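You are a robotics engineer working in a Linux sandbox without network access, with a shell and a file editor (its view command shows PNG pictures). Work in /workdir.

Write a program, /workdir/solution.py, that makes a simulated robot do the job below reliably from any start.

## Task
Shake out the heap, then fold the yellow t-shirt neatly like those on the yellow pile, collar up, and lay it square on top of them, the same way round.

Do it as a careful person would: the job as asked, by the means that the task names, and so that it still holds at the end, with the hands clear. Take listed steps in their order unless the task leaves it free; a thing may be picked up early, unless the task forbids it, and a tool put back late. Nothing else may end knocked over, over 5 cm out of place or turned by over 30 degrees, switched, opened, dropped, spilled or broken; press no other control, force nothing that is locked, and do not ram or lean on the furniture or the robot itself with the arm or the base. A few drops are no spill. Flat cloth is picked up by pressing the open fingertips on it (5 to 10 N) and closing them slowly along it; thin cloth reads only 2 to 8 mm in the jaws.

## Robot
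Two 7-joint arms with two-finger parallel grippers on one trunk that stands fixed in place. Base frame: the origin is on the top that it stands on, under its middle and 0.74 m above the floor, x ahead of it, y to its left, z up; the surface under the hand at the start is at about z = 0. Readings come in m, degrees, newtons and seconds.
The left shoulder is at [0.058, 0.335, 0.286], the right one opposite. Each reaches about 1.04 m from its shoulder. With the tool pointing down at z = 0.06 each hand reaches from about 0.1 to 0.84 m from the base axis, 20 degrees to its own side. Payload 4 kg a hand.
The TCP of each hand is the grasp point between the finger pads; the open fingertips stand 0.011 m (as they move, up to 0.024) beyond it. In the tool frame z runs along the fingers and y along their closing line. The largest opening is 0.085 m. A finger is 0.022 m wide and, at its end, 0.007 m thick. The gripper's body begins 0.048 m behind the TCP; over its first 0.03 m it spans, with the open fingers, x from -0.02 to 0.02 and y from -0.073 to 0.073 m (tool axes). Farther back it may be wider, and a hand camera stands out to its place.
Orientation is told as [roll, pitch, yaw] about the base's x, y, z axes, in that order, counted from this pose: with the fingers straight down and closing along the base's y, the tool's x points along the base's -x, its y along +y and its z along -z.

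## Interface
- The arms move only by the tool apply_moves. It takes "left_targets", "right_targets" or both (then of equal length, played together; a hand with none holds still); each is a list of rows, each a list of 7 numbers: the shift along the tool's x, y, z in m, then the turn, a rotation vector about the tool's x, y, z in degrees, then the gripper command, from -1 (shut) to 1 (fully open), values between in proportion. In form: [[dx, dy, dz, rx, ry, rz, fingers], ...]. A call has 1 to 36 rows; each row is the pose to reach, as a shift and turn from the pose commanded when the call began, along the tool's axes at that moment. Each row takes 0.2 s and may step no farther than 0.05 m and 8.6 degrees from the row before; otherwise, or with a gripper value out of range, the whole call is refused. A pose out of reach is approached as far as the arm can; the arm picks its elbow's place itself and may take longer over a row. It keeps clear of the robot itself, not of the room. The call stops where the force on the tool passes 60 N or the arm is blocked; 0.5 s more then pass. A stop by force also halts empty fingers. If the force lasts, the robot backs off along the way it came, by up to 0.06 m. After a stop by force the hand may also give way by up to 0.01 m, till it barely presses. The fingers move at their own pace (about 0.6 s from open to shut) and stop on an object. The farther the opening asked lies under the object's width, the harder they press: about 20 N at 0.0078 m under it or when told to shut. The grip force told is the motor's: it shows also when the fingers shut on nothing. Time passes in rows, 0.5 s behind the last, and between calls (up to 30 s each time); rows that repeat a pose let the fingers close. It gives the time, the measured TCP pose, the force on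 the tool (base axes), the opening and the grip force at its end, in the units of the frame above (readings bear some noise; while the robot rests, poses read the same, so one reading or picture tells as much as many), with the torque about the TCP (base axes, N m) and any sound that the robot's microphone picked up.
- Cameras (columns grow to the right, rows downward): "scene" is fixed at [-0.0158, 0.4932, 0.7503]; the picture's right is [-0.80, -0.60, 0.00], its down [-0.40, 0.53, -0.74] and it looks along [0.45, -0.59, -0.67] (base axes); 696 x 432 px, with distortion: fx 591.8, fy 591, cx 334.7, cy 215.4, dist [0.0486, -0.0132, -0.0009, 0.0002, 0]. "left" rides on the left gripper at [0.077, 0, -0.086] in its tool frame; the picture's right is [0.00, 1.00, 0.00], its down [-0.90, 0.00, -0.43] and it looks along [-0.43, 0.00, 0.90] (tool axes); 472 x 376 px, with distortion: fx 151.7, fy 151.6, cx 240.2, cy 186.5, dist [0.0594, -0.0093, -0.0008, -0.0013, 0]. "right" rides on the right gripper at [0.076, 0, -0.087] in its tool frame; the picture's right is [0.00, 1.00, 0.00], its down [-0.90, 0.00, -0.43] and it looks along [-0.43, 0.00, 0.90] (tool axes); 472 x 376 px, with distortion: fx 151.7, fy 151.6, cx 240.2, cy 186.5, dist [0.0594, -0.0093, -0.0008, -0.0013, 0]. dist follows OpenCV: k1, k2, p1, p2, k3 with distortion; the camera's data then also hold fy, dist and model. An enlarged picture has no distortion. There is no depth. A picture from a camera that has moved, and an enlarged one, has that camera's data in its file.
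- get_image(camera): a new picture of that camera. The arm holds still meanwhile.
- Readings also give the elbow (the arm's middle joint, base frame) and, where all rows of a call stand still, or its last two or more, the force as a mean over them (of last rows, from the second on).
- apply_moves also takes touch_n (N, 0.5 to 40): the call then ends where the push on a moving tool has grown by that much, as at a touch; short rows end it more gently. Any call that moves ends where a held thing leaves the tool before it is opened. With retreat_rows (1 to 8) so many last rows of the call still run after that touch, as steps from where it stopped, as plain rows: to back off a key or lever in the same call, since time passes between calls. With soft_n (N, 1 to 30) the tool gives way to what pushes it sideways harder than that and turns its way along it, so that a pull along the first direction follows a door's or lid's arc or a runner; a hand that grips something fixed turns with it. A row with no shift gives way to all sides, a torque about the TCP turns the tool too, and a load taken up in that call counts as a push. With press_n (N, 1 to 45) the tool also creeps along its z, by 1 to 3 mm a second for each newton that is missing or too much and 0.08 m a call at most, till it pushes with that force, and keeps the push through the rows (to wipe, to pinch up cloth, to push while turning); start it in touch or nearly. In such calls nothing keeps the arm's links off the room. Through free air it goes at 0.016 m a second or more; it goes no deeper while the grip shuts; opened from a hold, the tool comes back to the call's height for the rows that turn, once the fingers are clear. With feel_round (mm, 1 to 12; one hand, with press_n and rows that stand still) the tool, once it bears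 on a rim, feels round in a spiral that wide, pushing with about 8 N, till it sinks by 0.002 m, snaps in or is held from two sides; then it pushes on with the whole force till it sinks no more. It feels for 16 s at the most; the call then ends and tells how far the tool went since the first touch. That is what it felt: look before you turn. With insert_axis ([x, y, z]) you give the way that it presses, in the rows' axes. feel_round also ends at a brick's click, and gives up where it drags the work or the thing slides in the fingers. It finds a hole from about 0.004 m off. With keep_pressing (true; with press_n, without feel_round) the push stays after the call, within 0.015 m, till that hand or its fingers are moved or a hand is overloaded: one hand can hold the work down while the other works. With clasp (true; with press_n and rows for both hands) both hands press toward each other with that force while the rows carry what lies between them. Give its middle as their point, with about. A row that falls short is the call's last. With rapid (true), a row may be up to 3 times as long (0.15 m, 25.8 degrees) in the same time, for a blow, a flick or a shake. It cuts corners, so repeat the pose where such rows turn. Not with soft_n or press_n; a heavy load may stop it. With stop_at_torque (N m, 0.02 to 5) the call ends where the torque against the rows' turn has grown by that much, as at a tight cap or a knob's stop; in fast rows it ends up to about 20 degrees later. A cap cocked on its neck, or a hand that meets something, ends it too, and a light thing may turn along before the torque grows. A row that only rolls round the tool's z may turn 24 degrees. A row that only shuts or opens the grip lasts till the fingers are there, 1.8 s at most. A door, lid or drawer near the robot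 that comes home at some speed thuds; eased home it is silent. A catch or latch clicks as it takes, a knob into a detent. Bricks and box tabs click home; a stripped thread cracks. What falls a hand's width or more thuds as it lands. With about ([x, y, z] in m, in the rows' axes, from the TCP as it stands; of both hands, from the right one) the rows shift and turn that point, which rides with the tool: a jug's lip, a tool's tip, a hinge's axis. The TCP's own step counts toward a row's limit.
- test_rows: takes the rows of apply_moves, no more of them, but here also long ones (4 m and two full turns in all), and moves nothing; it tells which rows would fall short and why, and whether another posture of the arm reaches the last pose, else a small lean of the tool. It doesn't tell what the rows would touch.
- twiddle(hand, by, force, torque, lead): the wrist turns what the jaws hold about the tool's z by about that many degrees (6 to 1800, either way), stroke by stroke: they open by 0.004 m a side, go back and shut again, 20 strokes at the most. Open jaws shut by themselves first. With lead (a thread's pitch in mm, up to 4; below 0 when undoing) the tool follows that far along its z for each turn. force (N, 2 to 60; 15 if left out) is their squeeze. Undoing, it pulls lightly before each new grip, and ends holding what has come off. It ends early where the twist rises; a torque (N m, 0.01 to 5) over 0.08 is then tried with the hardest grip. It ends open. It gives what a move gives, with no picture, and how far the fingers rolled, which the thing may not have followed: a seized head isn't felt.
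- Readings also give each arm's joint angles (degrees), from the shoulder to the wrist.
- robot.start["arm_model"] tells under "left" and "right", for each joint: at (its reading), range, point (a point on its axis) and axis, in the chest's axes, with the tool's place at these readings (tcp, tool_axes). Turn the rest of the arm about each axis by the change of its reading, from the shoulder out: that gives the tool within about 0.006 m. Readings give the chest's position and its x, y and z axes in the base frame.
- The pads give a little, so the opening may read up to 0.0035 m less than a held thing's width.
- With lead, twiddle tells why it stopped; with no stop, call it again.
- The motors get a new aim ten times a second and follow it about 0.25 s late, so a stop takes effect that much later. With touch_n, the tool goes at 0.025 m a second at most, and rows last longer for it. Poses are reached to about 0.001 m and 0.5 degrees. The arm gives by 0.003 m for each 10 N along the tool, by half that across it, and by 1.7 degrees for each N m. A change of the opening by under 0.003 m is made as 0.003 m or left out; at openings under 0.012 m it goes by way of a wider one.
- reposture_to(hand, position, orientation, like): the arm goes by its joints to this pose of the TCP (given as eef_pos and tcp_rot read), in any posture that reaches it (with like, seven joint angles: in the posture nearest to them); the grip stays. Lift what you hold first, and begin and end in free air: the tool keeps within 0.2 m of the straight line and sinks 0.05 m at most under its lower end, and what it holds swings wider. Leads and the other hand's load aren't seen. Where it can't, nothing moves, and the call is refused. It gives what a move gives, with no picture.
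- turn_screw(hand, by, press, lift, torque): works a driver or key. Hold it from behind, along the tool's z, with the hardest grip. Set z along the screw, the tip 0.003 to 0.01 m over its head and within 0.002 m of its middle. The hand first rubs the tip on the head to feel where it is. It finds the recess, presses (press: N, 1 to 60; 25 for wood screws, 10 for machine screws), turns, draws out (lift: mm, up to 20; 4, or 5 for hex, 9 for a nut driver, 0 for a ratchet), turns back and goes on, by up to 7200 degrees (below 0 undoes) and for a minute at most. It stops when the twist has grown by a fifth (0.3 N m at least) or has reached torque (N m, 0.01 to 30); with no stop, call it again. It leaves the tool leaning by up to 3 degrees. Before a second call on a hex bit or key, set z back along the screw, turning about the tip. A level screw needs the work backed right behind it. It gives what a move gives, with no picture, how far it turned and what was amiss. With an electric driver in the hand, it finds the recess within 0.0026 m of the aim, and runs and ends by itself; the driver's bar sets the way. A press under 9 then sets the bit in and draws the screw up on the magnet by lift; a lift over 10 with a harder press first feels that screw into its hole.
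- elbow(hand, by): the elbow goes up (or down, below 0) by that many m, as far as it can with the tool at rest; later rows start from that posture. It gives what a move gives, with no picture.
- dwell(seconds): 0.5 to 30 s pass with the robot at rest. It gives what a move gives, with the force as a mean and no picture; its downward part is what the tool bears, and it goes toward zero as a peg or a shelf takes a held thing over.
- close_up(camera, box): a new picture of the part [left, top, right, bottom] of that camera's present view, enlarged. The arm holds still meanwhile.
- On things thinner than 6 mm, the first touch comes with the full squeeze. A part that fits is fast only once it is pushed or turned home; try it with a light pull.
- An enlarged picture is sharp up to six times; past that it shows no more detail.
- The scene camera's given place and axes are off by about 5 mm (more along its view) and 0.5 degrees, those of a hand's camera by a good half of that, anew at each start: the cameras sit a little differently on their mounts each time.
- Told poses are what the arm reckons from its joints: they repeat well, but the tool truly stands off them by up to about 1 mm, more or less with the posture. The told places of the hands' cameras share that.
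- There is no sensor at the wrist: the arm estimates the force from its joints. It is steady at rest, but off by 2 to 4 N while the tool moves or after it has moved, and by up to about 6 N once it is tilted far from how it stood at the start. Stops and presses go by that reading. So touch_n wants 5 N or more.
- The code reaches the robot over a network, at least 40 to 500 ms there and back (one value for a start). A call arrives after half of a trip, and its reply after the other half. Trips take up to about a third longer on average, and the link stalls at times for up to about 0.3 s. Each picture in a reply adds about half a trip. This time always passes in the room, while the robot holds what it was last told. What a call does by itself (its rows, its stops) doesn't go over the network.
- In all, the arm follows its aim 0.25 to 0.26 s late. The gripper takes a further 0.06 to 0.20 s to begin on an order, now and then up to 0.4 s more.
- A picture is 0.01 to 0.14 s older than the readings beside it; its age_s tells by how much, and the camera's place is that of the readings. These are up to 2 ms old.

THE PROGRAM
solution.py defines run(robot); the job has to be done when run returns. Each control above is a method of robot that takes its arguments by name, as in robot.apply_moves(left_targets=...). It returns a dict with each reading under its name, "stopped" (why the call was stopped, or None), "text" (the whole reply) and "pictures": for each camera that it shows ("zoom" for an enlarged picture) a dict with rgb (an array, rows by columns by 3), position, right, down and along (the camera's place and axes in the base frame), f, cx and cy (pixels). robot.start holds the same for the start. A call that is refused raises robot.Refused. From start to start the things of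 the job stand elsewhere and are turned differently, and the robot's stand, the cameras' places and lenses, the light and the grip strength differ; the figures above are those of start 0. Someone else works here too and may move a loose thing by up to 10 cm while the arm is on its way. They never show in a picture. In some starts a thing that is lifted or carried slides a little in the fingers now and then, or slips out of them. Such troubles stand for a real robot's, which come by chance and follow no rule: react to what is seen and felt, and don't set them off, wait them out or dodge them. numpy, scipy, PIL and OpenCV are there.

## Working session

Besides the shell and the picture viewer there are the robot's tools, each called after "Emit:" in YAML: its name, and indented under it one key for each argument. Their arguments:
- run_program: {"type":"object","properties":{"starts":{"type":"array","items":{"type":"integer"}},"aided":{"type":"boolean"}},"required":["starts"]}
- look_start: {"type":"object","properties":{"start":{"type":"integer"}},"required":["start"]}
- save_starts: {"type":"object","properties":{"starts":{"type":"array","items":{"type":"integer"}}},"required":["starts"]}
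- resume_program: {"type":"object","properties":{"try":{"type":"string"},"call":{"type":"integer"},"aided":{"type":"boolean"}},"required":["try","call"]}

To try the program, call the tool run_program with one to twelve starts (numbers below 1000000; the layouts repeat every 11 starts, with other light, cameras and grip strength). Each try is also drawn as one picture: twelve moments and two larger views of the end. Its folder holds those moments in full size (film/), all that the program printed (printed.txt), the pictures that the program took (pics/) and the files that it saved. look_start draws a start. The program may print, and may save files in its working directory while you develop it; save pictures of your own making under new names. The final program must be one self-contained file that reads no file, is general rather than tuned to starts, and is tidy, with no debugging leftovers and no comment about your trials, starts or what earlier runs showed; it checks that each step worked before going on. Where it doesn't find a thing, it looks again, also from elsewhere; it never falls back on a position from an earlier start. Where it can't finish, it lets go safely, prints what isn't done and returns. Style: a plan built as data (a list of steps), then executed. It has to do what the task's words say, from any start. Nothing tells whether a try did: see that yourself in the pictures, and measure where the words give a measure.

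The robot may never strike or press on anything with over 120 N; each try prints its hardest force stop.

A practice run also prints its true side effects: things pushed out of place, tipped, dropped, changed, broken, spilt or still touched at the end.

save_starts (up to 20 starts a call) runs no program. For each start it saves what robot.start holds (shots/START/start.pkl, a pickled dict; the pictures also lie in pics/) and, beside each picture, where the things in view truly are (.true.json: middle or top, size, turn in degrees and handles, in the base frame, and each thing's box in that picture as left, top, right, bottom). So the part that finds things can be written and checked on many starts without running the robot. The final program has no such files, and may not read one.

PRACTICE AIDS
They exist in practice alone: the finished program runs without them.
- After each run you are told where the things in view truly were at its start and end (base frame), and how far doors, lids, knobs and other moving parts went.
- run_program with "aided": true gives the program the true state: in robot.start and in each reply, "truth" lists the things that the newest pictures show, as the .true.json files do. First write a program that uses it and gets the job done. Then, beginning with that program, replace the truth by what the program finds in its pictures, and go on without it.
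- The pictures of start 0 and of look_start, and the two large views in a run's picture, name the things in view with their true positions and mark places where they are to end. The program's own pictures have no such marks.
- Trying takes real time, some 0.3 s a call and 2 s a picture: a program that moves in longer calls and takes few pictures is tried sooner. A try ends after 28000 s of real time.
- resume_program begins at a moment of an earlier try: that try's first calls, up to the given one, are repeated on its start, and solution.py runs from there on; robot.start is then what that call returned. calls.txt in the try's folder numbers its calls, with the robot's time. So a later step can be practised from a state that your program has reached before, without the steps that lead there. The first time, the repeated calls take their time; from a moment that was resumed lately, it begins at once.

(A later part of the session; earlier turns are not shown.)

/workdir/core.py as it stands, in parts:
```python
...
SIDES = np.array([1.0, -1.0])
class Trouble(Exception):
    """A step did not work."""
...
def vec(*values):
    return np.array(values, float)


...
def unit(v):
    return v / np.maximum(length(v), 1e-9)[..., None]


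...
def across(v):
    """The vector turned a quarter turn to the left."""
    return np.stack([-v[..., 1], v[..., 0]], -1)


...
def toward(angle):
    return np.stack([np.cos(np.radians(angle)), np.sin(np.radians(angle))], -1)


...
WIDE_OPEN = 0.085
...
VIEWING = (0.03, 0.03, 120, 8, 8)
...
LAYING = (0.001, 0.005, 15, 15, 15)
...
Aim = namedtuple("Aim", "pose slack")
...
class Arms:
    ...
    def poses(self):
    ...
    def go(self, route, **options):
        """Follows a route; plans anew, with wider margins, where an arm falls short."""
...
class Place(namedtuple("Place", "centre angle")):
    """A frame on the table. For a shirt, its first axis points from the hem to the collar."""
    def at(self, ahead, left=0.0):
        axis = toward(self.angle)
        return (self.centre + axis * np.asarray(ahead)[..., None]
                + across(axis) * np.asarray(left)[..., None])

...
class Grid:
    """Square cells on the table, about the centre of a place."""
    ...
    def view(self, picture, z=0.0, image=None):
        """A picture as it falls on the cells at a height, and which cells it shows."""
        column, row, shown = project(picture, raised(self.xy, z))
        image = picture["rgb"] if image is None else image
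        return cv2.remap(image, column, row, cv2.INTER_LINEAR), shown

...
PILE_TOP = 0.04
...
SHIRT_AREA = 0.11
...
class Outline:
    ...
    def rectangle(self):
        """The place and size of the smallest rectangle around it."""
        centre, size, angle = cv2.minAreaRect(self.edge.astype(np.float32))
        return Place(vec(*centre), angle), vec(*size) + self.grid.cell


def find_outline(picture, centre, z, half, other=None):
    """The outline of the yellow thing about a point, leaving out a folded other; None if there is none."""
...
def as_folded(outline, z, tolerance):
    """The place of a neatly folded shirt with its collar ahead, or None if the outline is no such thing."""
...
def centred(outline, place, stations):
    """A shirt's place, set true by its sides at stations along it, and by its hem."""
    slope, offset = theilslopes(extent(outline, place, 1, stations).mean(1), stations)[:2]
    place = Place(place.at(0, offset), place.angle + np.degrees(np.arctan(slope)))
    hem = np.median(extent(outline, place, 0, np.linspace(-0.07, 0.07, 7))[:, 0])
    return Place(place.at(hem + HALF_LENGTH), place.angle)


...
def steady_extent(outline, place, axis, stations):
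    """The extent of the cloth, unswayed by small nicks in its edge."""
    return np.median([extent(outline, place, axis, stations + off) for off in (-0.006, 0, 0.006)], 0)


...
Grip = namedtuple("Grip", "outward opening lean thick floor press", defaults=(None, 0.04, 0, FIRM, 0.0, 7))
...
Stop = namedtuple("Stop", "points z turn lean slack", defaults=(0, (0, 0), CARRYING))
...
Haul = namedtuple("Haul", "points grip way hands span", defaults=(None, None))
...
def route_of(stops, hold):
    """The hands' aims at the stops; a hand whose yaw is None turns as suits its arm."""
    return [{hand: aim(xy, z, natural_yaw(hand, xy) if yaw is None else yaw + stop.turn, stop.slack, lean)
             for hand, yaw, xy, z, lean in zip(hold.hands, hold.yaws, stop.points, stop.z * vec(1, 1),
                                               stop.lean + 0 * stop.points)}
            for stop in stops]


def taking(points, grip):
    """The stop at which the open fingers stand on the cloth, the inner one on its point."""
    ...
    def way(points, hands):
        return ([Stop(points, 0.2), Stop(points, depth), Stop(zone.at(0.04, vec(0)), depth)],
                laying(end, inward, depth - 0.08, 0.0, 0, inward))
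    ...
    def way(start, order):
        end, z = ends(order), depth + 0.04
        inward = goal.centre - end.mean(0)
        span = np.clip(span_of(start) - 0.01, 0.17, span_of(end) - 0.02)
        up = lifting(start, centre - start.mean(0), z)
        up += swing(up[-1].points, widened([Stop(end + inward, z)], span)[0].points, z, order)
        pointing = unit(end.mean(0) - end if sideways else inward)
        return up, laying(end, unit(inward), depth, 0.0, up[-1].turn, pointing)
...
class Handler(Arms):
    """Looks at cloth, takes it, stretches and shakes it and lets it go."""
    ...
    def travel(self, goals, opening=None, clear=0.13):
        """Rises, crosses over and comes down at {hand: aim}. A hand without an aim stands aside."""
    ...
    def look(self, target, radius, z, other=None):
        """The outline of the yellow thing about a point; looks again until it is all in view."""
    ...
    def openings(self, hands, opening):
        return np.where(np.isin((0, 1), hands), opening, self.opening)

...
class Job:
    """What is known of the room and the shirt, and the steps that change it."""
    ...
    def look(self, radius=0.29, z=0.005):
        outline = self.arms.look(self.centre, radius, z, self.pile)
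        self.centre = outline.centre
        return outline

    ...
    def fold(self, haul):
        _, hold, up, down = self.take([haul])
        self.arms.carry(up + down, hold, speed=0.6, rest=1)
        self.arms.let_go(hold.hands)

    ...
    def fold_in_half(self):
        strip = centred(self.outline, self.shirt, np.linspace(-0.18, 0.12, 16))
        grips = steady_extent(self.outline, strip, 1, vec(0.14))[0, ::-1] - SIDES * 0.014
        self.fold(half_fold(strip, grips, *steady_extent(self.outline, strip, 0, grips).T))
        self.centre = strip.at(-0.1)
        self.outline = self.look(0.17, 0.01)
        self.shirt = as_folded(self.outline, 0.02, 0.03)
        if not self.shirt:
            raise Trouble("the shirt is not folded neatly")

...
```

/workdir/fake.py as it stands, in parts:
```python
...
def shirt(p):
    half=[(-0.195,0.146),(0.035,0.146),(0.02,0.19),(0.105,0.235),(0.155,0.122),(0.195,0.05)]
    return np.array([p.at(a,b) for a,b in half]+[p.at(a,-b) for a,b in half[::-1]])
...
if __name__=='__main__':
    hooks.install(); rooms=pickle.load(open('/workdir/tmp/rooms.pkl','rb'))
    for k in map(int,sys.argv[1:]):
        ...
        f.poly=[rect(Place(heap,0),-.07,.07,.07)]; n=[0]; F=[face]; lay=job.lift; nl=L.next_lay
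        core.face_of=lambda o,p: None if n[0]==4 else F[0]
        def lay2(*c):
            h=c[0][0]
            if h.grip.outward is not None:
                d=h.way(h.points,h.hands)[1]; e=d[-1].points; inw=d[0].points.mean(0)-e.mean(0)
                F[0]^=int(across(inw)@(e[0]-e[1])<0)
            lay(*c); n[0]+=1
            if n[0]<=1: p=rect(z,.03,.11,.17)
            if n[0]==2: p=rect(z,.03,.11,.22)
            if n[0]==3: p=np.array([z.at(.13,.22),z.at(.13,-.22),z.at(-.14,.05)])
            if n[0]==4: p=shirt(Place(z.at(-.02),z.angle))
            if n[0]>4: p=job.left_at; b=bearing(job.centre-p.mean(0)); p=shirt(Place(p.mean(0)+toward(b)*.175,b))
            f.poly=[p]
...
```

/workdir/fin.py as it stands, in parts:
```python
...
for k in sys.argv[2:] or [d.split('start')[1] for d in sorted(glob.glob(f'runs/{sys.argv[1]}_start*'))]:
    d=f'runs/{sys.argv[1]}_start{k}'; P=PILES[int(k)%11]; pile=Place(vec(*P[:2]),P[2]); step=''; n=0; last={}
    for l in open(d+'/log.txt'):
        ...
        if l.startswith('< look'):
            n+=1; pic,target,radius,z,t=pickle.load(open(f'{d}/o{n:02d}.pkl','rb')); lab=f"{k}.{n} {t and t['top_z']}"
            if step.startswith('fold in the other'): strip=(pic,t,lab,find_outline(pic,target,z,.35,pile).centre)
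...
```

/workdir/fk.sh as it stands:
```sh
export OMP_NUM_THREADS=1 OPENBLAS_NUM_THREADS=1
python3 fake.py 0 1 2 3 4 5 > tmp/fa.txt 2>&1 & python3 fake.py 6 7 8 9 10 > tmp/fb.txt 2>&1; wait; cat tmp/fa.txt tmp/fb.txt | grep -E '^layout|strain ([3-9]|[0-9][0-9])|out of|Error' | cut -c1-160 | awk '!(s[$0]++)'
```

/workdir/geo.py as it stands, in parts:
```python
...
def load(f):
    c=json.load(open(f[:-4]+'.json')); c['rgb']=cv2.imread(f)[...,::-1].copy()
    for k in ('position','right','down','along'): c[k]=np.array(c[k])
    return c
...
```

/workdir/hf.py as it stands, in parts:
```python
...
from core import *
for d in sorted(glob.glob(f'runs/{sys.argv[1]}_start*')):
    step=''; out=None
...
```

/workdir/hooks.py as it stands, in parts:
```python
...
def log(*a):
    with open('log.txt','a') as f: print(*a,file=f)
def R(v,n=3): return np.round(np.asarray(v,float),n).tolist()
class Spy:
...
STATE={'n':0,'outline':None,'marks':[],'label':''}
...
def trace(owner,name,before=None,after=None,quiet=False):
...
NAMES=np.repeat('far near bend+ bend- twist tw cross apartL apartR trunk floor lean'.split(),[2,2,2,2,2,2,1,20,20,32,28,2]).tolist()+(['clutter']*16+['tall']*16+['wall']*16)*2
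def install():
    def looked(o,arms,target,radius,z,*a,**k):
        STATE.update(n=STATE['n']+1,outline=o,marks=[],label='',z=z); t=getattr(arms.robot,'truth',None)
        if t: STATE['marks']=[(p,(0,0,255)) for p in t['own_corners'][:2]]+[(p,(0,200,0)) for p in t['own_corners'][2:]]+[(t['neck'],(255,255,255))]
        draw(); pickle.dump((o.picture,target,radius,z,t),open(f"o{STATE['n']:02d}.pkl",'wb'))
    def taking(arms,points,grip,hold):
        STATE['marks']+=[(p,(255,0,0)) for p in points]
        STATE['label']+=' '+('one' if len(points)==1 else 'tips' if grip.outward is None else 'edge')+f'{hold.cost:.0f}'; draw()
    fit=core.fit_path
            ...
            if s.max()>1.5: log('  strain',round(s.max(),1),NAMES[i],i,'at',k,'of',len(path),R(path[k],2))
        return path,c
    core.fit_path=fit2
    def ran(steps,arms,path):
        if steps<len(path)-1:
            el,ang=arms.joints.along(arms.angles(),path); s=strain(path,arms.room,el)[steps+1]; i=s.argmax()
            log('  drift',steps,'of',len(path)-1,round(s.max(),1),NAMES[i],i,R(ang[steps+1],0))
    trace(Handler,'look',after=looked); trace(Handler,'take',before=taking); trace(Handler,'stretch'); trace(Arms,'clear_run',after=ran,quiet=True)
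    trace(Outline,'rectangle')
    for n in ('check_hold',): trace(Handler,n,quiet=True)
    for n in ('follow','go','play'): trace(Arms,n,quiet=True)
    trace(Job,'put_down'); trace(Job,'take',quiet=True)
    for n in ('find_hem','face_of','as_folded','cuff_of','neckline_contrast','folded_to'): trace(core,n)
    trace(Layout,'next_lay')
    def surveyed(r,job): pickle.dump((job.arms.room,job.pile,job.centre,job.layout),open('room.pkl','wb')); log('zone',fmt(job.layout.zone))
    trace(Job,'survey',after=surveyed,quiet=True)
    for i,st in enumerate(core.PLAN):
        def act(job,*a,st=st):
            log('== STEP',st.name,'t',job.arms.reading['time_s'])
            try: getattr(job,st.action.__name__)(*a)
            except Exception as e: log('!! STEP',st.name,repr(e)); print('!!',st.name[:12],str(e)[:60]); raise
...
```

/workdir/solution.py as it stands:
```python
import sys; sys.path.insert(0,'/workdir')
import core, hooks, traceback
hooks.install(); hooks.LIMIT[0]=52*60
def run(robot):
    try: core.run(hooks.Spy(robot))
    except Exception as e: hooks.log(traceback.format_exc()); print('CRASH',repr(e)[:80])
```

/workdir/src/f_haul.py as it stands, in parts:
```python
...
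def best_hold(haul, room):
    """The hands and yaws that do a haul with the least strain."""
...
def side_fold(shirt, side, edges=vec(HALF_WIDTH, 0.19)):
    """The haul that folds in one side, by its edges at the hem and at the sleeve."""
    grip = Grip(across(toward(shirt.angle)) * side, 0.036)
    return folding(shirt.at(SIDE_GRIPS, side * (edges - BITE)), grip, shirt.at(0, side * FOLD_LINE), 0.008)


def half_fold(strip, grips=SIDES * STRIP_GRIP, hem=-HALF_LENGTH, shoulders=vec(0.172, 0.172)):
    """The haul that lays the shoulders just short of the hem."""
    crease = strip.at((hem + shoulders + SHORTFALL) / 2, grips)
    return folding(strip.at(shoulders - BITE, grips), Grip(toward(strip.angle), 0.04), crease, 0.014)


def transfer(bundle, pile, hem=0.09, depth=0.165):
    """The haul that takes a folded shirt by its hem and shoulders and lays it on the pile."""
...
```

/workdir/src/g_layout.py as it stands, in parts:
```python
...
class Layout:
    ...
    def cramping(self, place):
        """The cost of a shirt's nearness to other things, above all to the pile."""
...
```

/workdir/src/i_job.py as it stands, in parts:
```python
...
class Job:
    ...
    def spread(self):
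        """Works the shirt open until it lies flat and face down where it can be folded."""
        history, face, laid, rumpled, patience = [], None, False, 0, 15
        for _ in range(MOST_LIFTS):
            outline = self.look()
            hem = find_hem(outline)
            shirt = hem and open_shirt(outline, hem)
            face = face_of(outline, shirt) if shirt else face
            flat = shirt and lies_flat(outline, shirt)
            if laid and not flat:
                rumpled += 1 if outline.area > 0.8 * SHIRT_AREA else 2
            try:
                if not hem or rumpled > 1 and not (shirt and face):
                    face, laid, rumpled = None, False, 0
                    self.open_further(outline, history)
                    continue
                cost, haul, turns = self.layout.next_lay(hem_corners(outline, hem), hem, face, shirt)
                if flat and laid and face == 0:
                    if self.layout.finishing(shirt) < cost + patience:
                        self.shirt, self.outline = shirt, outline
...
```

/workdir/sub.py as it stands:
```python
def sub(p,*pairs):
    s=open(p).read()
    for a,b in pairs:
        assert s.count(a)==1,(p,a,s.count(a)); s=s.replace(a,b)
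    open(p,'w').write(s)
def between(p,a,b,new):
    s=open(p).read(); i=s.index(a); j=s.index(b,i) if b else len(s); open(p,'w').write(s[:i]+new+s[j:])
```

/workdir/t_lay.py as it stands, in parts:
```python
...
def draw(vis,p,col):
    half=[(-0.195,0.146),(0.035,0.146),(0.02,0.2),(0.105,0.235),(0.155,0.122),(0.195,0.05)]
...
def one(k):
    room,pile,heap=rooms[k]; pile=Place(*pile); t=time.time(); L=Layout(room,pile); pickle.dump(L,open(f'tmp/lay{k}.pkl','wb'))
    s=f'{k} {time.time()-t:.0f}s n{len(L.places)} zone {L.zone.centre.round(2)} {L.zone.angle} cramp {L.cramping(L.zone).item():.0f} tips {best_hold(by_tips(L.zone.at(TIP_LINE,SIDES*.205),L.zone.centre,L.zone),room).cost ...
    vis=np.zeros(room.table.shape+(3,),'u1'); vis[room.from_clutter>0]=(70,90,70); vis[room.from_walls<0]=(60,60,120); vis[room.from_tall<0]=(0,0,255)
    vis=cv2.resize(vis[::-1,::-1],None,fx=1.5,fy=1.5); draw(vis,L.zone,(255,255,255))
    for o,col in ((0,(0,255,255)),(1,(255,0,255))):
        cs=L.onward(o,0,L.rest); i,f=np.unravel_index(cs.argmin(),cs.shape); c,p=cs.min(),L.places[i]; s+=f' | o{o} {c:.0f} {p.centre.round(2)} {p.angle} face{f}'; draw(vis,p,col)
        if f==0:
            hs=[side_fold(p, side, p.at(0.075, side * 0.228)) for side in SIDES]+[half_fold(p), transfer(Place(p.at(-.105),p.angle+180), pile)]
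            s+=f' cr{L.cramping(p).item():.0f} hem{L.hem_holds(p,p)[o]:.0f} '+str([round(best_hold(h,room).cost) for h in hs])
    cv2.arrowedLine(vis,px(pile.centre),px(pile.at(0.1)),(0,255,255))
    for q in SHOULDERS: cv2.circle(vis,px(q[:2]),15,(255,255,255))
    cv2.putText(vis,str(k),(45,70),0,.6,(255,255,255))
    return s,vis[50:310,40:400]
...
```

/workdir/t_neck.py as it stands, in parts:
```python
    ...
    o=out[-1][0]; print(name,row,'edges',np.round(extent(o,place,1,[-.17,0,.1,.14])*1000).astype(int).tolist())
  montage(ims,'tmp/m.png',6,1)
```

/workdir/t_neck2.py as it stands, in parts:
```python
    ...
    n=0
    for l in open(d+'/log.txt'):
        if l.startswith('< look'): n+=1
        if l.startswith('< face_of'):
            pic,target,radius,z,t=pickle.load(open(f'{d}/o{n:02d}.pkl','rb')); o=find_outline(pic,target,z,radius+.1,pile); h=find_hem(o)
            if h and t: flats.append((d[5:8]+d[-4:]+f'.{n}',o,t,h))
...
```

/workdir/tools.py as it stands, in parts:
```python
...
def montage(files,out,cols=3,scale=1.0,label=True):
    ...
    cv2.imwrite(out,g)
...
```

```bash
cd /workdir; export OMP_NUM_THREADS=1 OPENBLAS_NUM_THREADS=1; cat > ed.py <<'E'
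from sub import *
sub('src/i_job.py',("""            if laid and not flat:
                rumpled += 1 if outline.area > 0.8 * SHIRT_AREA else 2
""","""            rumpled = 0 if flat else rumpled + laid * (1 if outline.area > 0.8 * SHIRT_AREA else 2)
"""))
between('hooks.py','NAMES=','def install',"""NAMES=np.repeat('far near bend+ bend- twist tw cross apartL apartR lean'.split(),[2,2,2,2,2,2,1,20,20,2]).tolist()+[f'{n}{h}{i}' for h in 'LR' for n,c in (('trunk',16),('floor',14),('clutter',16),('tall',16),('wall',16)) for i in range(c)]
""")
sub('hooks.py',("'cuff_of',","'open_shirt','lies_flat',"),("    trace(Outline,'rectangle')\n","""    trace(Outline,'rectangle')
    def part(r,arms,step):
        if r is None or not np.allclose(r,step[1]): log('  SAFE part',None if r is None else R(r,2))
    trace(Arms,'safe_part',after=part,quiet=True)
"""))
between('t_lay.py','    for o,col in','    cv2.arrowedLine',"""    for o,col in ((0,(0,255,255)),(1,(255,0,255))):
        cs=L.hems[o]+L.flat[0]; i=cs.argmin(); p=L.places[i]; s+=f' | o{o} {cs.min():.0f} up{(L.hems[o]+L.flat[1]).min():.0f} {p.centre.round(2)} {p.angle}'; draw(vis,p,col)
        hs=[side_fold(p, side) for side in SIDES]+[half_fold(p), transfer(Place(p.at(-.105),p.angle+180), pile)]
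        s+=f' cr{L.cramping(p).item():.0f} hem{L.hems[o,i]:.0f} sh{L.shoulders[o,i]:.0f} '+str([round(best_hold(h,room).cost) for h in hs])
""")
sub('fake.py',("core.face_of=lambda o,p: None if n[0]==4 else F[0]","core.face_of=lambda o,p: F[0]; core.open_shirt=lambda o,h: OS(o,h) if hemlaid[0] else None; hemlaid=[0]"),
("""            if h.grip.outward is not None:
                d=h.way(h.points,h.hands)[1]; e=d[-1].points; inw=d[0].points.mean(0)-e.mean(0)
                F[0]^=int(across(inw)@(e[0]-e[1])<0)
""","""            hemlaid[0]=h.grip.outward is not None; turn=h.span==.24; F[0]^=turn
"""),("p=shirt(Place(p.mean(0)+toward(b)*.175,b))","p=shirt(Place(p.mean(0)+toward(b)*.11,b+180) if turn else Place(p.mean(0)+toward(b)*.175,b))"),
("hooks.install(); rooms","hooks.install(); OS=core.open_shirt; rooms"))
E
python3 ed.py && ./build.sh && time python3 t_lay.py
```

```text
0 23s n18 zone [ 0.48 -0.02] 30 cramp 7 tips 6 | o0 89 up69 [0.53 0.02] 270 cr4 hem14 sh3 [10, 2, 14, 303] | o1 26 up91 [ 0.38 -0.12] 210 cr4 hem1 sh0 [7, 1, 9, 4]
1 29s n18 zone [0.43 0.21] 315 cramp 3 tips 11 | o0 121 up116 [0.39 0.16] 60 cr23 hem15 sh5 [6, 9, 40, 28] | o1 57 up142 [0.33 0.16] 225 cr10 hem5 sh3 [1, 2, 19, 19]
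2 22s n18 zone [0.47 0.16] 315 cramp 0 tips 2 | o0 27 up56 [0.46 0.09] 90 cr1 hem7 sh3 [3, 5, 6, 5] | o1 21 up62 [0.48 0.13] 105 cr1 hem7 sh2 [2, 3, 5, 4]
3 21s n18 zone [0.49 0.19] 165 cramp 0 tips 2 | o0 41 up63 [0.51 0.16] 105 cr1 hem22 sh10 [3, 7, 6, 3] | o1 28 up76 [0.51 0.16] 105 cr1 hem9 sh2 [3, 7, 6, 3]
4 18s n18 zone [ 0.47 -0.01] 180 cramp 0 tips 5 | o0 55 up53 [0.46 0.03] 270 cr0 hem6 sh1 [4, 3, 5, 38] | o1 20 up65 [ 0.38 -0.11] 210 cr1 hem1 sh0 [4, 1, 9, 4]
5 22s n18 zone [0.46 0.37] 345 cramp 0 tips 5 | o0 99 up80 [0.5  0.02] 60 cr14 hem5 sh3 [2, 9, 26, 43] | o1 35 up106 [ 0.43 -0.06] 240 cr11 hem6 sh1 [4, 2, 8, 4]
6 26s n18 zone [ 0.43 -0.09] 285 cramp 45 tips 10 | o0 158 up136 [ 0.45 -0.06] 285 cr63 hem9 sh14 [6, 4, 58, 17] | o1 56 up202 [ 0.35 -0.09] 210 cr18 hem8 sh0 [4, 4, 16, 5]
7 20s n18 zone [ 0.36 -0.02] 195 cramp 8 tips 7 | o0 52 up85 [ 0.3  -0.06] 255 cr8 hem9 sh2 [5, 6, 4, 19] | o1 42 up85 [ 0.34 -0.07] 210 cr0 hem5 sh0 [2, 1, 19, 15]
8 23s n18 zone [ 0.43 -0.05] 285 cramp 5 tips 7 | o0 63 up89 [ 0.44 -0.04] 285 cr8 hem6 sh8 [6, 4, 22, 18] | o1 36 up101 [ 0.34 -0.05] 210 cr2 hem5 sh0 [2, 2, 17, 8]
9 25s n18 zone [0.34 0.21] 135 cramp 0 tips 2 | o0 72 up80 [0.41 0.23] 120 cr0 hem33 sh14 [7, 12, 11, 9] | o1 44 up94 [0.41 0.23] 120 cr0 hem5 sh2 [7, 12, 11, 9]
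10 23s n18 zone [ 0.44 -0.08] 285 cramp 41 tips 12 | o0 89 up123 [ 0.25 -0.07] 255 cr15 hem6 sh18 [6, 51, 11, 12] | o1 47 up128 [ 0.39 -0.07] 195 cr11 hem3 sh0 [6, 1, 21, 5]
real	2m22.378s
user	4m23.775s
sys	0m0.148s
```

```bash
cd /workdir; export OMP_NUM_THREADS=1 OPENBLAS_NUM_THREADS=1; time bash fk.sh; grep -c SAFE tmp/fake_*.txt | grep -v ':0'
```

```text
layout 0 face 0 t 268 lays 6 ok
layout 0 face 1 t 279 lays 7 ok
layout 1 face 0 t 254 lays 5 ok
  strain 3.2 tallR11 190 at 0 of 8 [[0.48, 0.45, 0.0, 120.43, -0.12, 0.21], [0.63, 0.19, 0.0, 268.78, 4.99, 15.32]]
layout 1 face 1 t 295 lays 7 ok
layout 2 face 0 t 252 lays 5 ok
layout 2 face 1 t 319 lays 7 ok
layout 3 face 0 t 245 lays 5 ok
layout 3 face 1 t 300 lays 7 ok
layout 4 face 0 t 254 lays 5 ok
layout 4 face 1 t 294 lays 7 ok
layout 5 face 0 t 260 lays 6 ok
layout 5 face 1 t 287 lays 7 ok
layout 6 face 0 t 237 lays 5 ok
  strain 3.1 bend- 7 at 0 of 8 [[0.57, -0.11, 0.0, 209.65, -0.04, -0.04], [0.38, -0.31, 0.01, 233.55, 5.49, 8.25]]
layout 6 face 1 t 322 lays 8 ok
layout 7 face 0 t 221 lays 5 ok
layout 7 face 1 t 301 lays 7 ok
layout 8 face 0 t 245 lays 5 ok
layout 8 face 1 t 308 lays 7 ok
layout 9 face 0 t 229 lays 5 ok
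layout 9 face 1 t 302 lays 7 ok
layout 10 face 0 t 238 lays 5 ok
layout 10 face 1 t 379 lays 9 ok
real	2m48.898s
user	5m3.703s
sys	0m1.686s
```

```bash
cd /workdir; cat > e4.py <<'E'
import sys; sys.path.insert(0,'/workdir')
import core, hooks, traceback, pickle
from core import *
from hooks import log
LAST={}
cu=Handler.close_up
def close_up(s,hand,target,radius):
    p=cu(s,hand,target,radius); LAST.update(hand=hand,target=target,radius=radius,pic=p); return p
Handler.close_up=close_up
def pair(job,tag):
    a=job.arms; h=LAST['hand']; first=LAST['pic']; p=a.poses()[h]; p[:2]+=unit(first['right'][:2])*0.08
    try:
        a.go([{h:Aim(p,VIEWING)}]); pickle.dump((first,a.close_up(h,LAST['target'],LAST['radius']),a.robot.truth),open(f'pair_{tag}_{hooks.STATE["n"]:02d}.pkl','wb'))
    except Trouble: pass
def stroke(job,shirt,z):
    arms=job.arms; ahead=toward(shirt.angle); log('STROKE',z)
    way=lambda points,hands:([None],[Stop(shirt.at(vec(a)),z-0.009,0,-ahead*20,LAYING) for a in (0.035,0.12)])
    haul=Haul(shirt.at(vec(0.02),-WIDE_OPEN/2),Grip(across(ahead),WIDE_OPEN,floor=z+0.01),way)
    hold=best_hold(haul,arms.room); log('stroke cost',hold)
    arms.travel(route_of([taking(haul.points,haul.grip)],hold)[0],arms.openings(hold.hands,WIDE_OPEN))
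    arms.go(route_of(way(0,0)[1],hold),speed=.5)
def fold_in_half(self):
    strip = centred(self.outline, self.shirt, np.linspace(-0.18, 0.12, 16))
    grips = steady_extent(self.outline, strip, 1, vec(0.14))[0, ::-1] - SIDES * 0.014
    self.fold(half_fold(strip, grips, *steady_extent(self.outline, strip, 0, grips).T))
    self.centre = strip.at(-0.1)
    self.outline = self.look(0.17, 0.01); pair(self,'bundle')
    for z in (.026,.018):
        stroke(self,Place(strip.at(-.105),strip.angle+180),z)
        self.outline = self.look(0.17, 0.01)
    self.shirt = as_folded(self.outline, 0.02, 0.03)
    if not self.shirt: raise Trouble("the shirt is not folded neatly")
Job.fold_in_half=fold_in_half
lop=Job.lay_on_pile
def lay_on_pile(self):
    lop(self); pair(self,'final')
    for z in (.028,.02):
        stroke(self,self.pile,PILE_TOP+z); self.arms.look(self.pile.centre,0.17,0.05)
    pair(self,'stroked')
Job.lay_on_pile=lay_on_pile
hooks.install(); hooks.LIMIT[0]=48*60
def run(robot):
    try: core.run(hooks.Spy(robot))
    except Exception as e: hooks.log(traceback.format_exc()); print('CRASH',repr(e)[:80])
E
cp e4.py solution.py; rm -rf tmp/src_024; cp -r src tmp/src_024
export OMP_NUM_THREADS=1; sed -e 's/hooks.install(); OS=/import e4; e4.pair=lambda *a:0; OS=/' fake.py > fake4.py; python3 fake4.py 2 9 2>&1 | grep -E '^layout|Error|error|line' ; grep -h "stroke cost" tmp/fake_2_0.txt tmp/fake_9_0.txt
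```

```text
layout 2 face 0 t 242 lays 5 Trouble('the shirt is not folded neatly')
layout 2 face 1 t 310 lays 7 Trouble('the shirt is not folded neatly')
layout 9 face 0 t 219 lays 5 Trouble('the shirt is not folded neatly')
layout 9 face 1 t 284 lays 7 Trouble('the shirt is not folded neatly')
stroke cost Hold(cost=np.float64(0.12471046088215262), hands=(0,), yaws=(np.float64(90.0),))
stroke cost Hold(cost=np.float64(0.12159776154076697), hands=(0,), yaws=(np.float64(90.0),))
stroke cost Hold(cost=np.float64(14.319249153229235), hands=(1,), yaws=(np.float64(300.06050314093886),))
stroke cost Hold(cost=np.float64(14.336853810135201), hands=(1,), yaws=(np.float64(300.06050314093886),))
```

Emit:
run_program:
  starts: [150,151,152,153,154,155,156,157,158,159,160,168]
  aided: true

```text
start 150: the program ran to its end; ended at 461 s after 196 calls; force stops 0; side effects: none; picture: runs/024_start150/film.png
truly, at the start (base frame, m): yellow t-shirt middle [0.243, -0.181, 0.03], its own corners (two of the hem, then the upper outer ends) [[0.262, -0.237, 0.002], [0.196, -0.246, 0.002], [0.163, -0.185, 0.002], [0.27, -0.156, 0.001]], the middle of its top edge [0.191, -0.183, 0.038], 20% lying open; folded yellow t-shirt middle [0.373, 0.265, 0.03], turned -59.0 degrees; folded yellow t-shirt middle [0.364, 0.265, 0.01], turned -62.0 degrees; steel collar middle [0.298, -0.37, 0.006], turned -94.0 degrees; moistener leaflet middle [0.521, -0.495, 0.133], turned -90.0 degrees; moistener foot middle [0.188, -0.37, 0.008], turned -90.0 degrees
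truly, at the end (base frame, m): yellow t-shirt middle [0.386, 0.274, 0.056], its own corners (two of the hem, then the upper outer ends) [[0.401, 0.369, 0.048], [0.468, 0.283, 0.043], [0.424, 0.247, 0.05], [0.314, 0.3, 0.05]], the middle of its top edge [0.445, 0.345, 0.04], 27% lying open; folded yellow t-shirt middle [0.373, 0.265, 0.03], turned -59.0 degrees; folded yellow t-shirt middle [0.364, 0.265, 0.01], turned -62.0 degrees; steel collar middle [0.298, -0.37, 0.006], turned -94.0 degrees; white roller middle [0.256, -0.5, 0.022], turned 1.0 degrees; moistener foot middle [0.188, -0.37, 0.008], turned -90.0 degrees; blue well middle [0.173, -0.5, 0.026], turned -87.0 degrees; roller chock middle [0.258, -0.5, 0.006], turned -90.0 degrees; felt wick middle [0.333, -0.5, 0.009], turned -90.0 degrees; moistener leaflet middle [0.521, -0.495, 0.133], turned -90.0 degrees

start 151: the program ran to its end; ended at 382 s after 173 calls; force stops 0; side effects: none; picture: runs/024_start151/film.png
truly, at the start (base frame, m): yellow t-shirt middle [0.223, -0.199, 0.03], its own corners (two of the hem, then the upper outer ends) [[0.204, -0.144, 0.002], [0.27, -0.134, 0.002], [0.302, -0.195, 0.002], [0.196, -0.224, 0.001]], the middle of its top edge [0.275, -0.197, 0.038], 21% lying open; folded yellow t-shirt middle [0.315, 0.254, 0.03], turned -70.0 degrees; folded yellow t-shirt middle [0.307, 0.26, 0.01], turned -73.0 degrees; steel collar middle [0.298, -0.37, 0.006], turned -94.0 degrees
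truly, at the end (base frame, m): yellow t-shirt middle [0.291, 0.264, 0.058], its own corners (two of the hem, then the upper outer ends) [[0.31, 0.222, 0.042], [0.38, 0.237, 0.042], [0.311, 0.206, 0.06], [0.243, 0.295, 0.051]], the middle of its top edge [0.367, 0.299, 0.042], 27% lying open; folded yellow t-shirt middle [0.307, 0.271, 0.03], turned -68.0 degrees; folded yellow t-shirt middle [0.304, 0.267, 0.01], turned -72.0 degrees; steel collar middle [0.298, -0.37, 0.006], turned -94.0 degrees; white roller middle [0.256, -0.5, 0.022], turned 1.0 degrees; moistener foot middle [0.188, -0.37, 0.008], turned -90.0 degrees; blue well middle [0.173, -0.5, 0.026], turned -87.0 degrees; roller chock middle [0.258, -0.5, 0.006], turned -90.0 degrees; felt wick middle [0.333, -0.5, 0.009], turned -90.0 degrees; moistener leaflet middle [0.521, -0.495, 0.133], turned -90.0 degrees

start 152: the program ran to its end; ended at 325 s after 154 calls; force stops 0; side effects: none; picture: runs/024_start152/film.png
truly, at the start (base frame, m): yellow t-shirt middle [0.288, 0.059, 0.035], its own corners (two of the hem, then the upper outer ends) [[0.309, -0.03, 0.015], [0.322, 0.054, 0.002], [0.36, 0.129, 0.001], [0.198, 0.02, 0.004]], the middle of its top edge [0.247, 0.145, 0.004], 22% lying open; steel collar middle [0.348, -0.12, 0.006], turned -94.0 degrees; folded yellow t-shirt middle [0.176, 0.514, 0.03], turned -96.0 degrees; folded yellow t-shirt middle [0.17, 0.519, 0.01], turned -99.0 degrees; moistener leaflet middle [0.572, -0.245, 0.133], turned -90.0 degrees; moistener foot middle [0.238, -0.12, 0.008], turned -90.0 degrees; felt wick middle [0.383, -0.25, 0.009], turned -90.0 degrees; white roller middle [0.306, -0.25, 0.022], turned 1.0 degrees
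truly, at the end (base frame, m): yellow t-shirt middle [0.214, 0.506, 0.057], its own corners (two of the hem, then the upper outer ends) [[0.287, 0.536, 0.031], [0.25, 0.455, 0.046], [0.166, 0.445, 0.057], [0.215, 0.573, 0.052]], the middle of its top edge [0.26, 0.481, 0.044], 24% lying open; folded yellow t-shirt middle [0.176, 0.514, 0.03], turned -96.0 degrees; folded yellow t-shirt middle [0.17, 0.519, 0.01], turned -99.0 degrees; blue cloth middle [0.303, -0.414, 0.029], its own corners [[0.263, -0.399, 0.005], [0.306, -0.514, 0.007], [0.25, -0.428, 0.044], [0.272, -0.324, 0.016]], 20% lying open; white roller middle [0.306, -0.25, 0.022], turned 1.0 degrees; green tray middle [0.296, -0.443, 0.011], turned -83.0 degrees; blue well middle [0.223, -0.25, 0.026], turned -87.0 degrees; roller chock middle [0.308, -0.25, 0.006], turned -90.0 degrees; felt wick middle [0.383, -0.25, 0.009], turned -90.0 degrees

start 153: the program ran to its end; ended at 383 s after 184 calls; force stops 0; side effects: none; picture: runs/024_start153/film.png
truly, at the start (base frame, m): yellow t-shirt middle [0.228, -0.189, 0.035], its own corners (two of the hem, then the upper outer ends) [[0.207, -0.1, 0.015], [0.194, -0.184, 0.002], [0.156, -0.259, 0.001], [0.318, -0.15, 0.004]], the middle of its top edge [0.269, -0.275, 0.004], 22% lying open; folded yellow t-shirt middle [0.361, 0.22, 0.03], turned -83.0 degrees; folded yellow t-shirt middle [0.355, 0.227, 0.01], turned -85.0 degrees; steel collar middle [0.298, -0.37, 0.006], turned -94.0 degrees
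truly, at the end (base frame, m): yellow t-shirt middle [0.376, 0.223, 0.056], its own corners (two of the hem, then the upper outer ends) [[0.438, 0.28, 0.051], [0.458, 0.179, 0.044], [0.402, 0.181, 0.049], [0.321, 0.271, 0.05]], the middle of its top edge [0.464, 0.251, 0.034], 26% lying open; folded yellow t-shirt middle [0.361, 0.22, 0.03], turned -83.0 degrees; folded yellow t-shirt middle [0.355, 0.227, 0.01], turned -85.0 degrees; steel collar middle [0.298, -0.37, 0.006], turned -94.0 degrees; white roller middle [0.256, -0.5, 0.022], turned 1.0 degrees; moistener foot middle [0.188, -0.37, 0.008], turned -90.0 degrees; blue well middle [0.173, -0.5, 0.026], turned -87.0 degrees; roller chock middle [0.258, -0.5, 0.006], turned -90.0 degrees; felt wick middle [0.333, -0.5, 0.009], turned -90.0 degrees; moistener leaflet middle [0.521, -0.495, 0.133], turned -90.0 degrees

start 154: the program ran to its end; ended at 600 s after 225 calls; force stops 0; side effects: none; picture: runs/024_start154/film.png
truly, at the start (base frame, m): yellow t-shirt middle [0.273, -0.249, 0.03], its own corners (two of the hem, then the upper outer ends) [[0.254, -0.194, 0.002], [0.319, -0.184, 0.002], [0.352, -0.245, 0.002], [0.246, -0.274, 0.001]], the middle of its top edge [0.325, -0.247, 0.038], 21% lying open; folded yellow t-shirt middle [0.256, 0.16, 0.03], turned -82.0 degrees; folded yellow t-shirt middle [0.25, 0.167, 0.01], turned -85.0 degrees; steel collar middle [0.348, -0.42, 0.006], turned -94.0 degrees
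truly, at the end (base frame, m): yellow t-shirt middle [0.295, 0.172, 0.054], its own corners (two of the hem, then the upper outer ends) [[0.362, 0.205, 0.012], [0.372, 0.114, 0.033], [0.264, 0.118, 0.05], [0.279, 0.188, 0.046]], the middle of its top edge [0.37, 0.151, 0.024], 24% lying open; folded yellow t-shirt middle [0.256, 0.16, 0.03], turned -82.0 degrees; folded yellow t-shirt middle [0.25, 0.167, 0.01], turned -85.0 degrees

start 155: the program ran to its end; ended at 312 s after 153 calls; force stops 0; side effects: none; picture: runs/024_start155/film.png
truly, at the start (base frame, m): yellow t-shirt middle [0.273, 0.051, 0.03], its own corners (two of the hem, then the upper outer ends) [[0.254, 0.106, 0.002], [0.32, 0.116, 0.002], [0.353, 0.055, 0.002], [0.246, 0.026, 0.001]], the middle of its top edge [0.325, 0.053, 0.038], 21% lying open; folded yellow t-shirt middle [0.244, 0.489, 0.03], turned -119.0 degrees; steel collar middle [0.348, -0.12, 0.006], turned -94.0 degrees; folded yellow t-shirt middle [0.236, 0.497, 0.01], turned -122.0 degrees; moistener foot middle [0.238, -0.12, 0.008], turned -90.0 degrees; moistener leaflet middle [0.572, -0.245, 0.133], turned -90.0 degrees; white roller middle [0.306, -0.25, 0.022], turned 1.0 degrees; felt wick middle [0.383, -0.25, 0.009], turned -90.0 degrees; roller chock middle [0.308, -0.25, 0.006], turned -90.0 degrees; blue well middle [0.223, -0.25, 0.026], turned -87.0 degrees
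truly, at the end (base frame, m): yellow t-shirt middle [0.296, 0.461, 0.055], its own corners (two of the hem, then the upper outer ends) [[0.348, 0.488, 0.043], [0.317, 0.397, 0.034], [0.286, 0.38, 0.056], [0.287, 0.545, 0.058]], the middle of its top edge [0.359, 0.451, 0.002], 23% lying open; folded yellow t-shirt middle [0.244, 0.489, 0.03], turned -119.0 degrees; folded yellow t-shirt middle [0.236, 0.497, 0.01], turned -122.0 degrees; blue cloth middle [0.309, -0.412, 0.027], its own corners [[0.264, -0.399, 0.005], [0.306, -0.516, 0.006], [0.268, -0.431, 0.049], [0.284, -0.315, 0.014]], 22% lying open; white roller middle [0.306, -0.25, 0.022], turned 1.0 degrees; green tray middle [0.322, -0.432, 0.011], turned -98.0 degrees; blue well middle [0.223, -0.25, 0.026], turned -87.0 degrees; roller chock middle [0.308, -0.25, 0.006], turned -90.0 degrees; felt wick middle [0.383, -0.25, 0.009], turned -90.0 degrees

start 156: the program ran to its end; ended at 409 s after 192 calls; force stops 0; side effects: none; picture: runs/024_start156/film.png
truly, at the start (base frame, m): yellow t-shirt middle [-0.108, -0.232, 0.035], its own corners (two of the hem, then the upper outer ends) [[-0.156, -0.31, 0.015], [-0.088, -0.26, 0.002], [-0.008, -0.234, 0.001], [-0.2, -0.197, 0.004]], the middle of its top edge [-0.077, -0.143, 0.004], 22% lying open
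truly, at the end (base frame, m): yellow t-shirt middle [0.131, 0.112, 0.055], its own corners (two of the hem, then the upper outer ends) [[0.233, 0.078, 0.043], [0.144, 0.019, 0.049], [0.118, 0.095, 0.046], [0.133, 0.14, 0.045]], the middle of its top edge [0.184, 0.035, 0.042], 28% lying open; folded yellow t-shirt middle [0.14, 0.105, 0.03], turned -149.0 degrees; folded yellow t-shirt middle [0.139, 0.114, 0.01], turned -152.0 degrees

start 157: the program ran to its end; ended at 622 s after 268 calls; force stops 0; side effects: child tee is still touched; picture: runs/024_start157/film.png
truly, at the start (base frame, m): yellow t-shirt middle [-0.097, -0.229, 0.03], its own corners (two of the hem, then the upper outer ends) [[-0.124, -0.281, 0.002], [-0.177, -0.242, 0.002], [-0.156, -0.176, 0.002], [-0.061, -0.231, 0.001]], the middle of its top edge [-0.135, -0.194, 0.038], 20% lying open
truly, at the end (base frame, m): yellow t-shirt middle [0.494, 0.27, 0.279], its own corners (two of the hem, then the upper outer ends) [[0.465, 0.23, 0.169], [0.381, 0.078, 0.367], [0.459, 0.192, 0.116], [0.555, 0.437, 0.34]], the middle of its top edge [0.561, 0.376, 0.217], 21% lying open; folded yellow t-shirt middle [0.157, 0.138, 0.03], turned -129.0 degrees; folded yellow t-shirt middle [0.158, 0.148, 0.01], turned -132.0 degrees
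!! fold the col the shirt is not folded neatly
!! spread the s dev time cap
CRASH SystemError('dev time cap')

start 158: the program ran to its end; ended at 595 s after 239 calls; force stops 0; side effects: child tee is still touched; picture: runs/024_start158/film.png
truly, at the start (base frame, m): yellow t-shirt middle [0.288, -0.241, 0.035], its own corners (two of the hem, then the upper outer ends) [[0.309, -0.33, 0.015], [0.322, -0.246, 0.002], [0.36, -0.171, 0.001], [0.198, -0.28, 0.004]], the middle of its top edge [0.247, -0.155, 0.004], 22% lying open; folded yellow t-shirt middle [0.172, 0.154, 0.03], turned -87.0 degrees; folded yellow t-shirt middle [0.166, 0.158, 0.01], turned -89.0 degrees; steel collar middle [0.348, -0.42, 0.006], turned -94.0 degrees
truly, at the end (base frame, m): yellow t-shirt middle [0.488, -0.035, 0.309], its own corners (two of the hem, then the upper outer ends) [[0.479, 0.031, 0.179], [0.473, 0.186, 0.356], [0.505, -0.005, 0.144], [0.469, -0.146, 0.341]], the middle of its top edge [0.528, -0.11, 0.342], 21% lying open
!! spread the s dev time cap
CRASH SystemError('dev time cap')

start 159: the program ran to its end; ended at 408 s after 187 calls; force stops 0; side effects: none; picture: runs/024_start159/film.png
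truly, at the start (base frame, m): yellow t-shirt middle [0.278, -0.239, 0.035], its own corners (two of the hem, then the upper outer ends) [[0.257, -0.15, 0.015], [0.244, -0.234, 0.002], [0.206, -0.309, 0.001], [0.368, -0.2, 0.004]], the middle of its top edge [0.319, -0.325, 0.004], 22% lying open; folded yellow t-shirt middle [0.232, 0.144, 0.03], turned -112.0 degrees; folded yellow t-shirt middle [0.224, 0.15, 0.01], turned -115.0 degrees; steel collar middle [0.348, -0.42, 0.006], turned -94.0 degrees; moistener leaflet middle [0.571, -0.545, 0.133], turned -90.0 degrees; moistener foot middle [0.238, -0.42, 0.008], turned -90.0 degrees; felt wick middle [0.383, -0.55, 0.009], turned -90.0 degrees
truly, at the end (base frame, m): yellow t-shirt middle [0.213, 0.148, 0.055], its own corners (two of the hem, then the upper outer ends) [[0.325, 0.179, 0.05], [0.29, 0.06, 0.056], [0.17, 0.073, 0.053], [0.218, 0.172, 0.046]], the middle of its top edge [0.291, 0.107, 0.046], 28% lying open; folded yellow t-shirt middle [0.232, 0.144, 0.03], turned -112.0 degrees; folded yellow t-shirt middle [0.224, 0.15, 0.01], turned -115.0 degrees; moistener foot middle [0.238, -0.42, 0.008], turned -90.0 degrees; steel collar middle [0.348, -0.42, 0.006], turned -94.0 degrees; white roller middle [0.306, -0.55, 0.022], turned 1.0 degrees; blue well middle [0.223, -0.55, 0.026], turned -87.0 degrees; roller chock middle [0.308, -0.55, 0.006], turned -90.0 degrees; felt wick middle [0.383, -0.55, 0.009], turned -90.0 degrees

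start 160: the program ran to its end; ended at 466 s after 216 calls; force stops 0; side effects: none; picture: runs/024_start160/film.png
truly, at the start (base frame, m): yellow t-shirt middle [0.243, -0.181, 0.03], its own corners (two of the hem, then the upper outer ends) [[0.262, -0.237, 0.002], [0.196, -0.246, 0.002], [0.163, -0.185, 0.002], [0.27, -0.156, 0.001]], the middle of its top edge [0.191, -0.183, 0.038], 20% lying open; folded yellow t-shirt middle [0.312, 0.201, 0.03], turned -78.0 degrees; folded yellow t-shirt middle [0.305, 0.208, 0.01], turned -81.0 degrees; steel collar middle [0.298, -0.37, 0.006], turned -94.0 degrees
truly, at the end (base frame, m): yellow t-shirt middle [0.332, 0.206, 0.056], its own corners (two of the hem, then the upper outer ends) [[0.397, 0.267, 0.043], [0.423, 0.176, 0.049], [0.329, 0.158, 0.051], [0.3, 0.261, 0.05]], the middle of its top edge [0.421, 0.218, 0.035], 25% lying open; folded yellow t-shirt middle [0.312, 0.201, 0.03], turned -78.0 degrees; folded yellow t-shirt middle [0.305, 0.208, 0.01], turned -81.0 degrees; steel collar middle [0.298, -0.37, 0.006], turned -94.0 degrees; white roller middle [0.256, -0.5, 0.022], turned 1.0 degrees; moistener foot middle [0.188, -0.37, 0.008], turned -90.0 degrees; blue well middle [0.173, -0.5, 0.026], turned -87.0 degrees; roller chock middle [0.258, -0.5, 0.006], turned -90.0 degrees; felt wick middle [0.333, -0.5, 0.009], turned -90.0 degrees; moistener leaflet middle [0.521, -0.495, 0.133], turned -90.0 degrees

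start 168: the program ran to its end; ended at 129 s after 78 calls; force stops 0; side effects: none; picture: runs/024_start168/film.png
truly, at the start (base frame, m): yellow t-shirt middle [-0.097, -0.229, 0.03], its own corners (two of the hem, then the upper outer ends) [[-0.124, -0.281, 0.002], [-0.177, -0.242, 0.002], [-0.156, -0.176, 0.002], [-0.061, -0.231, 0.001]], the middle of its top edge [-0.135, -0.194, 0.038], 20% lying open
truly, at the end (base frame, m): yellow t-shirt middle [-0.097, -0.229, 0.03], its own corners (two of the hem, then the upper outer ends) [[-0.124, -0.281, 0.002], [-0.177, -0.242, 0.002], [-0.156, -0.176, 0.002], [-0.061, -0.231, 0.001]], the middle of its top edge [-0.135, -0.194, 0.038], 20% lying open; folded yellow t-shirt middle [0.159, 0.14, 0.03], turned -129.0 degrees; folded yellow t-shirt middle [0.159, 0.148, 0.01], turned -132.0 degrees
!! shake out th the heap was not caught
!! shake out th the arms found no way
!! shake out th the arms found no way
!! shake out th the arms found no way
!! shake out th the arms found no way
!! shake out th the arms found no way
Not done: shake out the heap, spread the shirt face down, fold in one side, fold in the other side, fold the collar down to the hem, find the pile again, lay the shirt on the pile (the arms found no way).
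```

```bash
cd /workdir; export OMP_NUM_THREADS=1; cat > fin2.py <<'E'
"""fin2.py RUN cols starts.. : every look from the strip on"""
import sys,glob,pickle,re
from core import *
from tools import montage
PILES={0:(.256,.16,8),4:(.172,.154,3),5:(.232,.144,-22),6:(.312,.201,12),7:(.373,.265,31),8:(.315,.254,20),10:(.361,.22,7),1:(.244,.489,-29),9:(.176,.514,-6),2:(.138,.107,-59),3:(.159,.14,-39)}
ims=[]; C=int(sys.argv[2]); S=1680//C if C>6 else 280
def cut(pic,q,z,t,label,half=.14):
    g=Grid(q,half,half/140); im=np.ascontiguousarray(g.view(pic,z)[0][::-1,::-1,::-1])
    if half==.14: cv2.rectangle(im,(50,40),(230,240),(255,0,0),1)
    cv2.putText(im,label,(2,14),0,.55,(0,0,0),3);cv2.putText(im,label,(2,14),0,.55,(255,255,255),1); return cv2.resize(im,(S,S),interpolation=cv2.INTER_AREA)
for k in sys.argv[3:] or [d.split('start')[1] for d in sorted(glob.glob(f'runs/{sys.argv[1]}_start*'))]:
    d=f'runs/{sys.argv[1]}_start{k}'; P=PILES[int(k)%11]; pile=Place(vec(*P[:2]),P[2]); step=''; n=0
    for l in open(d+'/log.txt'):
        if l.startswith('== STEP'): step=l[8:]; b=None
        if l.startswith('< open_shirt'): ang=float(l.split(',')[-1][:-2])
        if l.startswith('< look'):
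            n+=1; pic,target,radius,z,t=pickle.load(open(f'{d}/o{n:02d}.pkl','rb')); lab=f"{k}.{n} {t and t['top_z']}"
            if step.startswith('fold in the other'):
                ims+=[np.zeros((S,S,3),'u1')]*(-len(ims)%C if C!=6 else -len(ims)%3); ims.append(cut(pic,Place(find_outline(pic,target,z,.35,pile).centre,ang),.008,t,lab,.21))
            if step.startswith('fold the collar'):
                b=b or Place(find_outline(pic,target,z,.25,pile).rectangle()[0].centre,ang+180); ims.append(cut(pic,b,.015,t,lab))
            if step.startswith('lay the'): ims.append(cut(pic,pile,.055,t,lab))
montage(ims,'tmp/m.png',C,1)
E
python3 fin2.py 024 7 150 151 152 153 154 155
```

```text
(no output)
```

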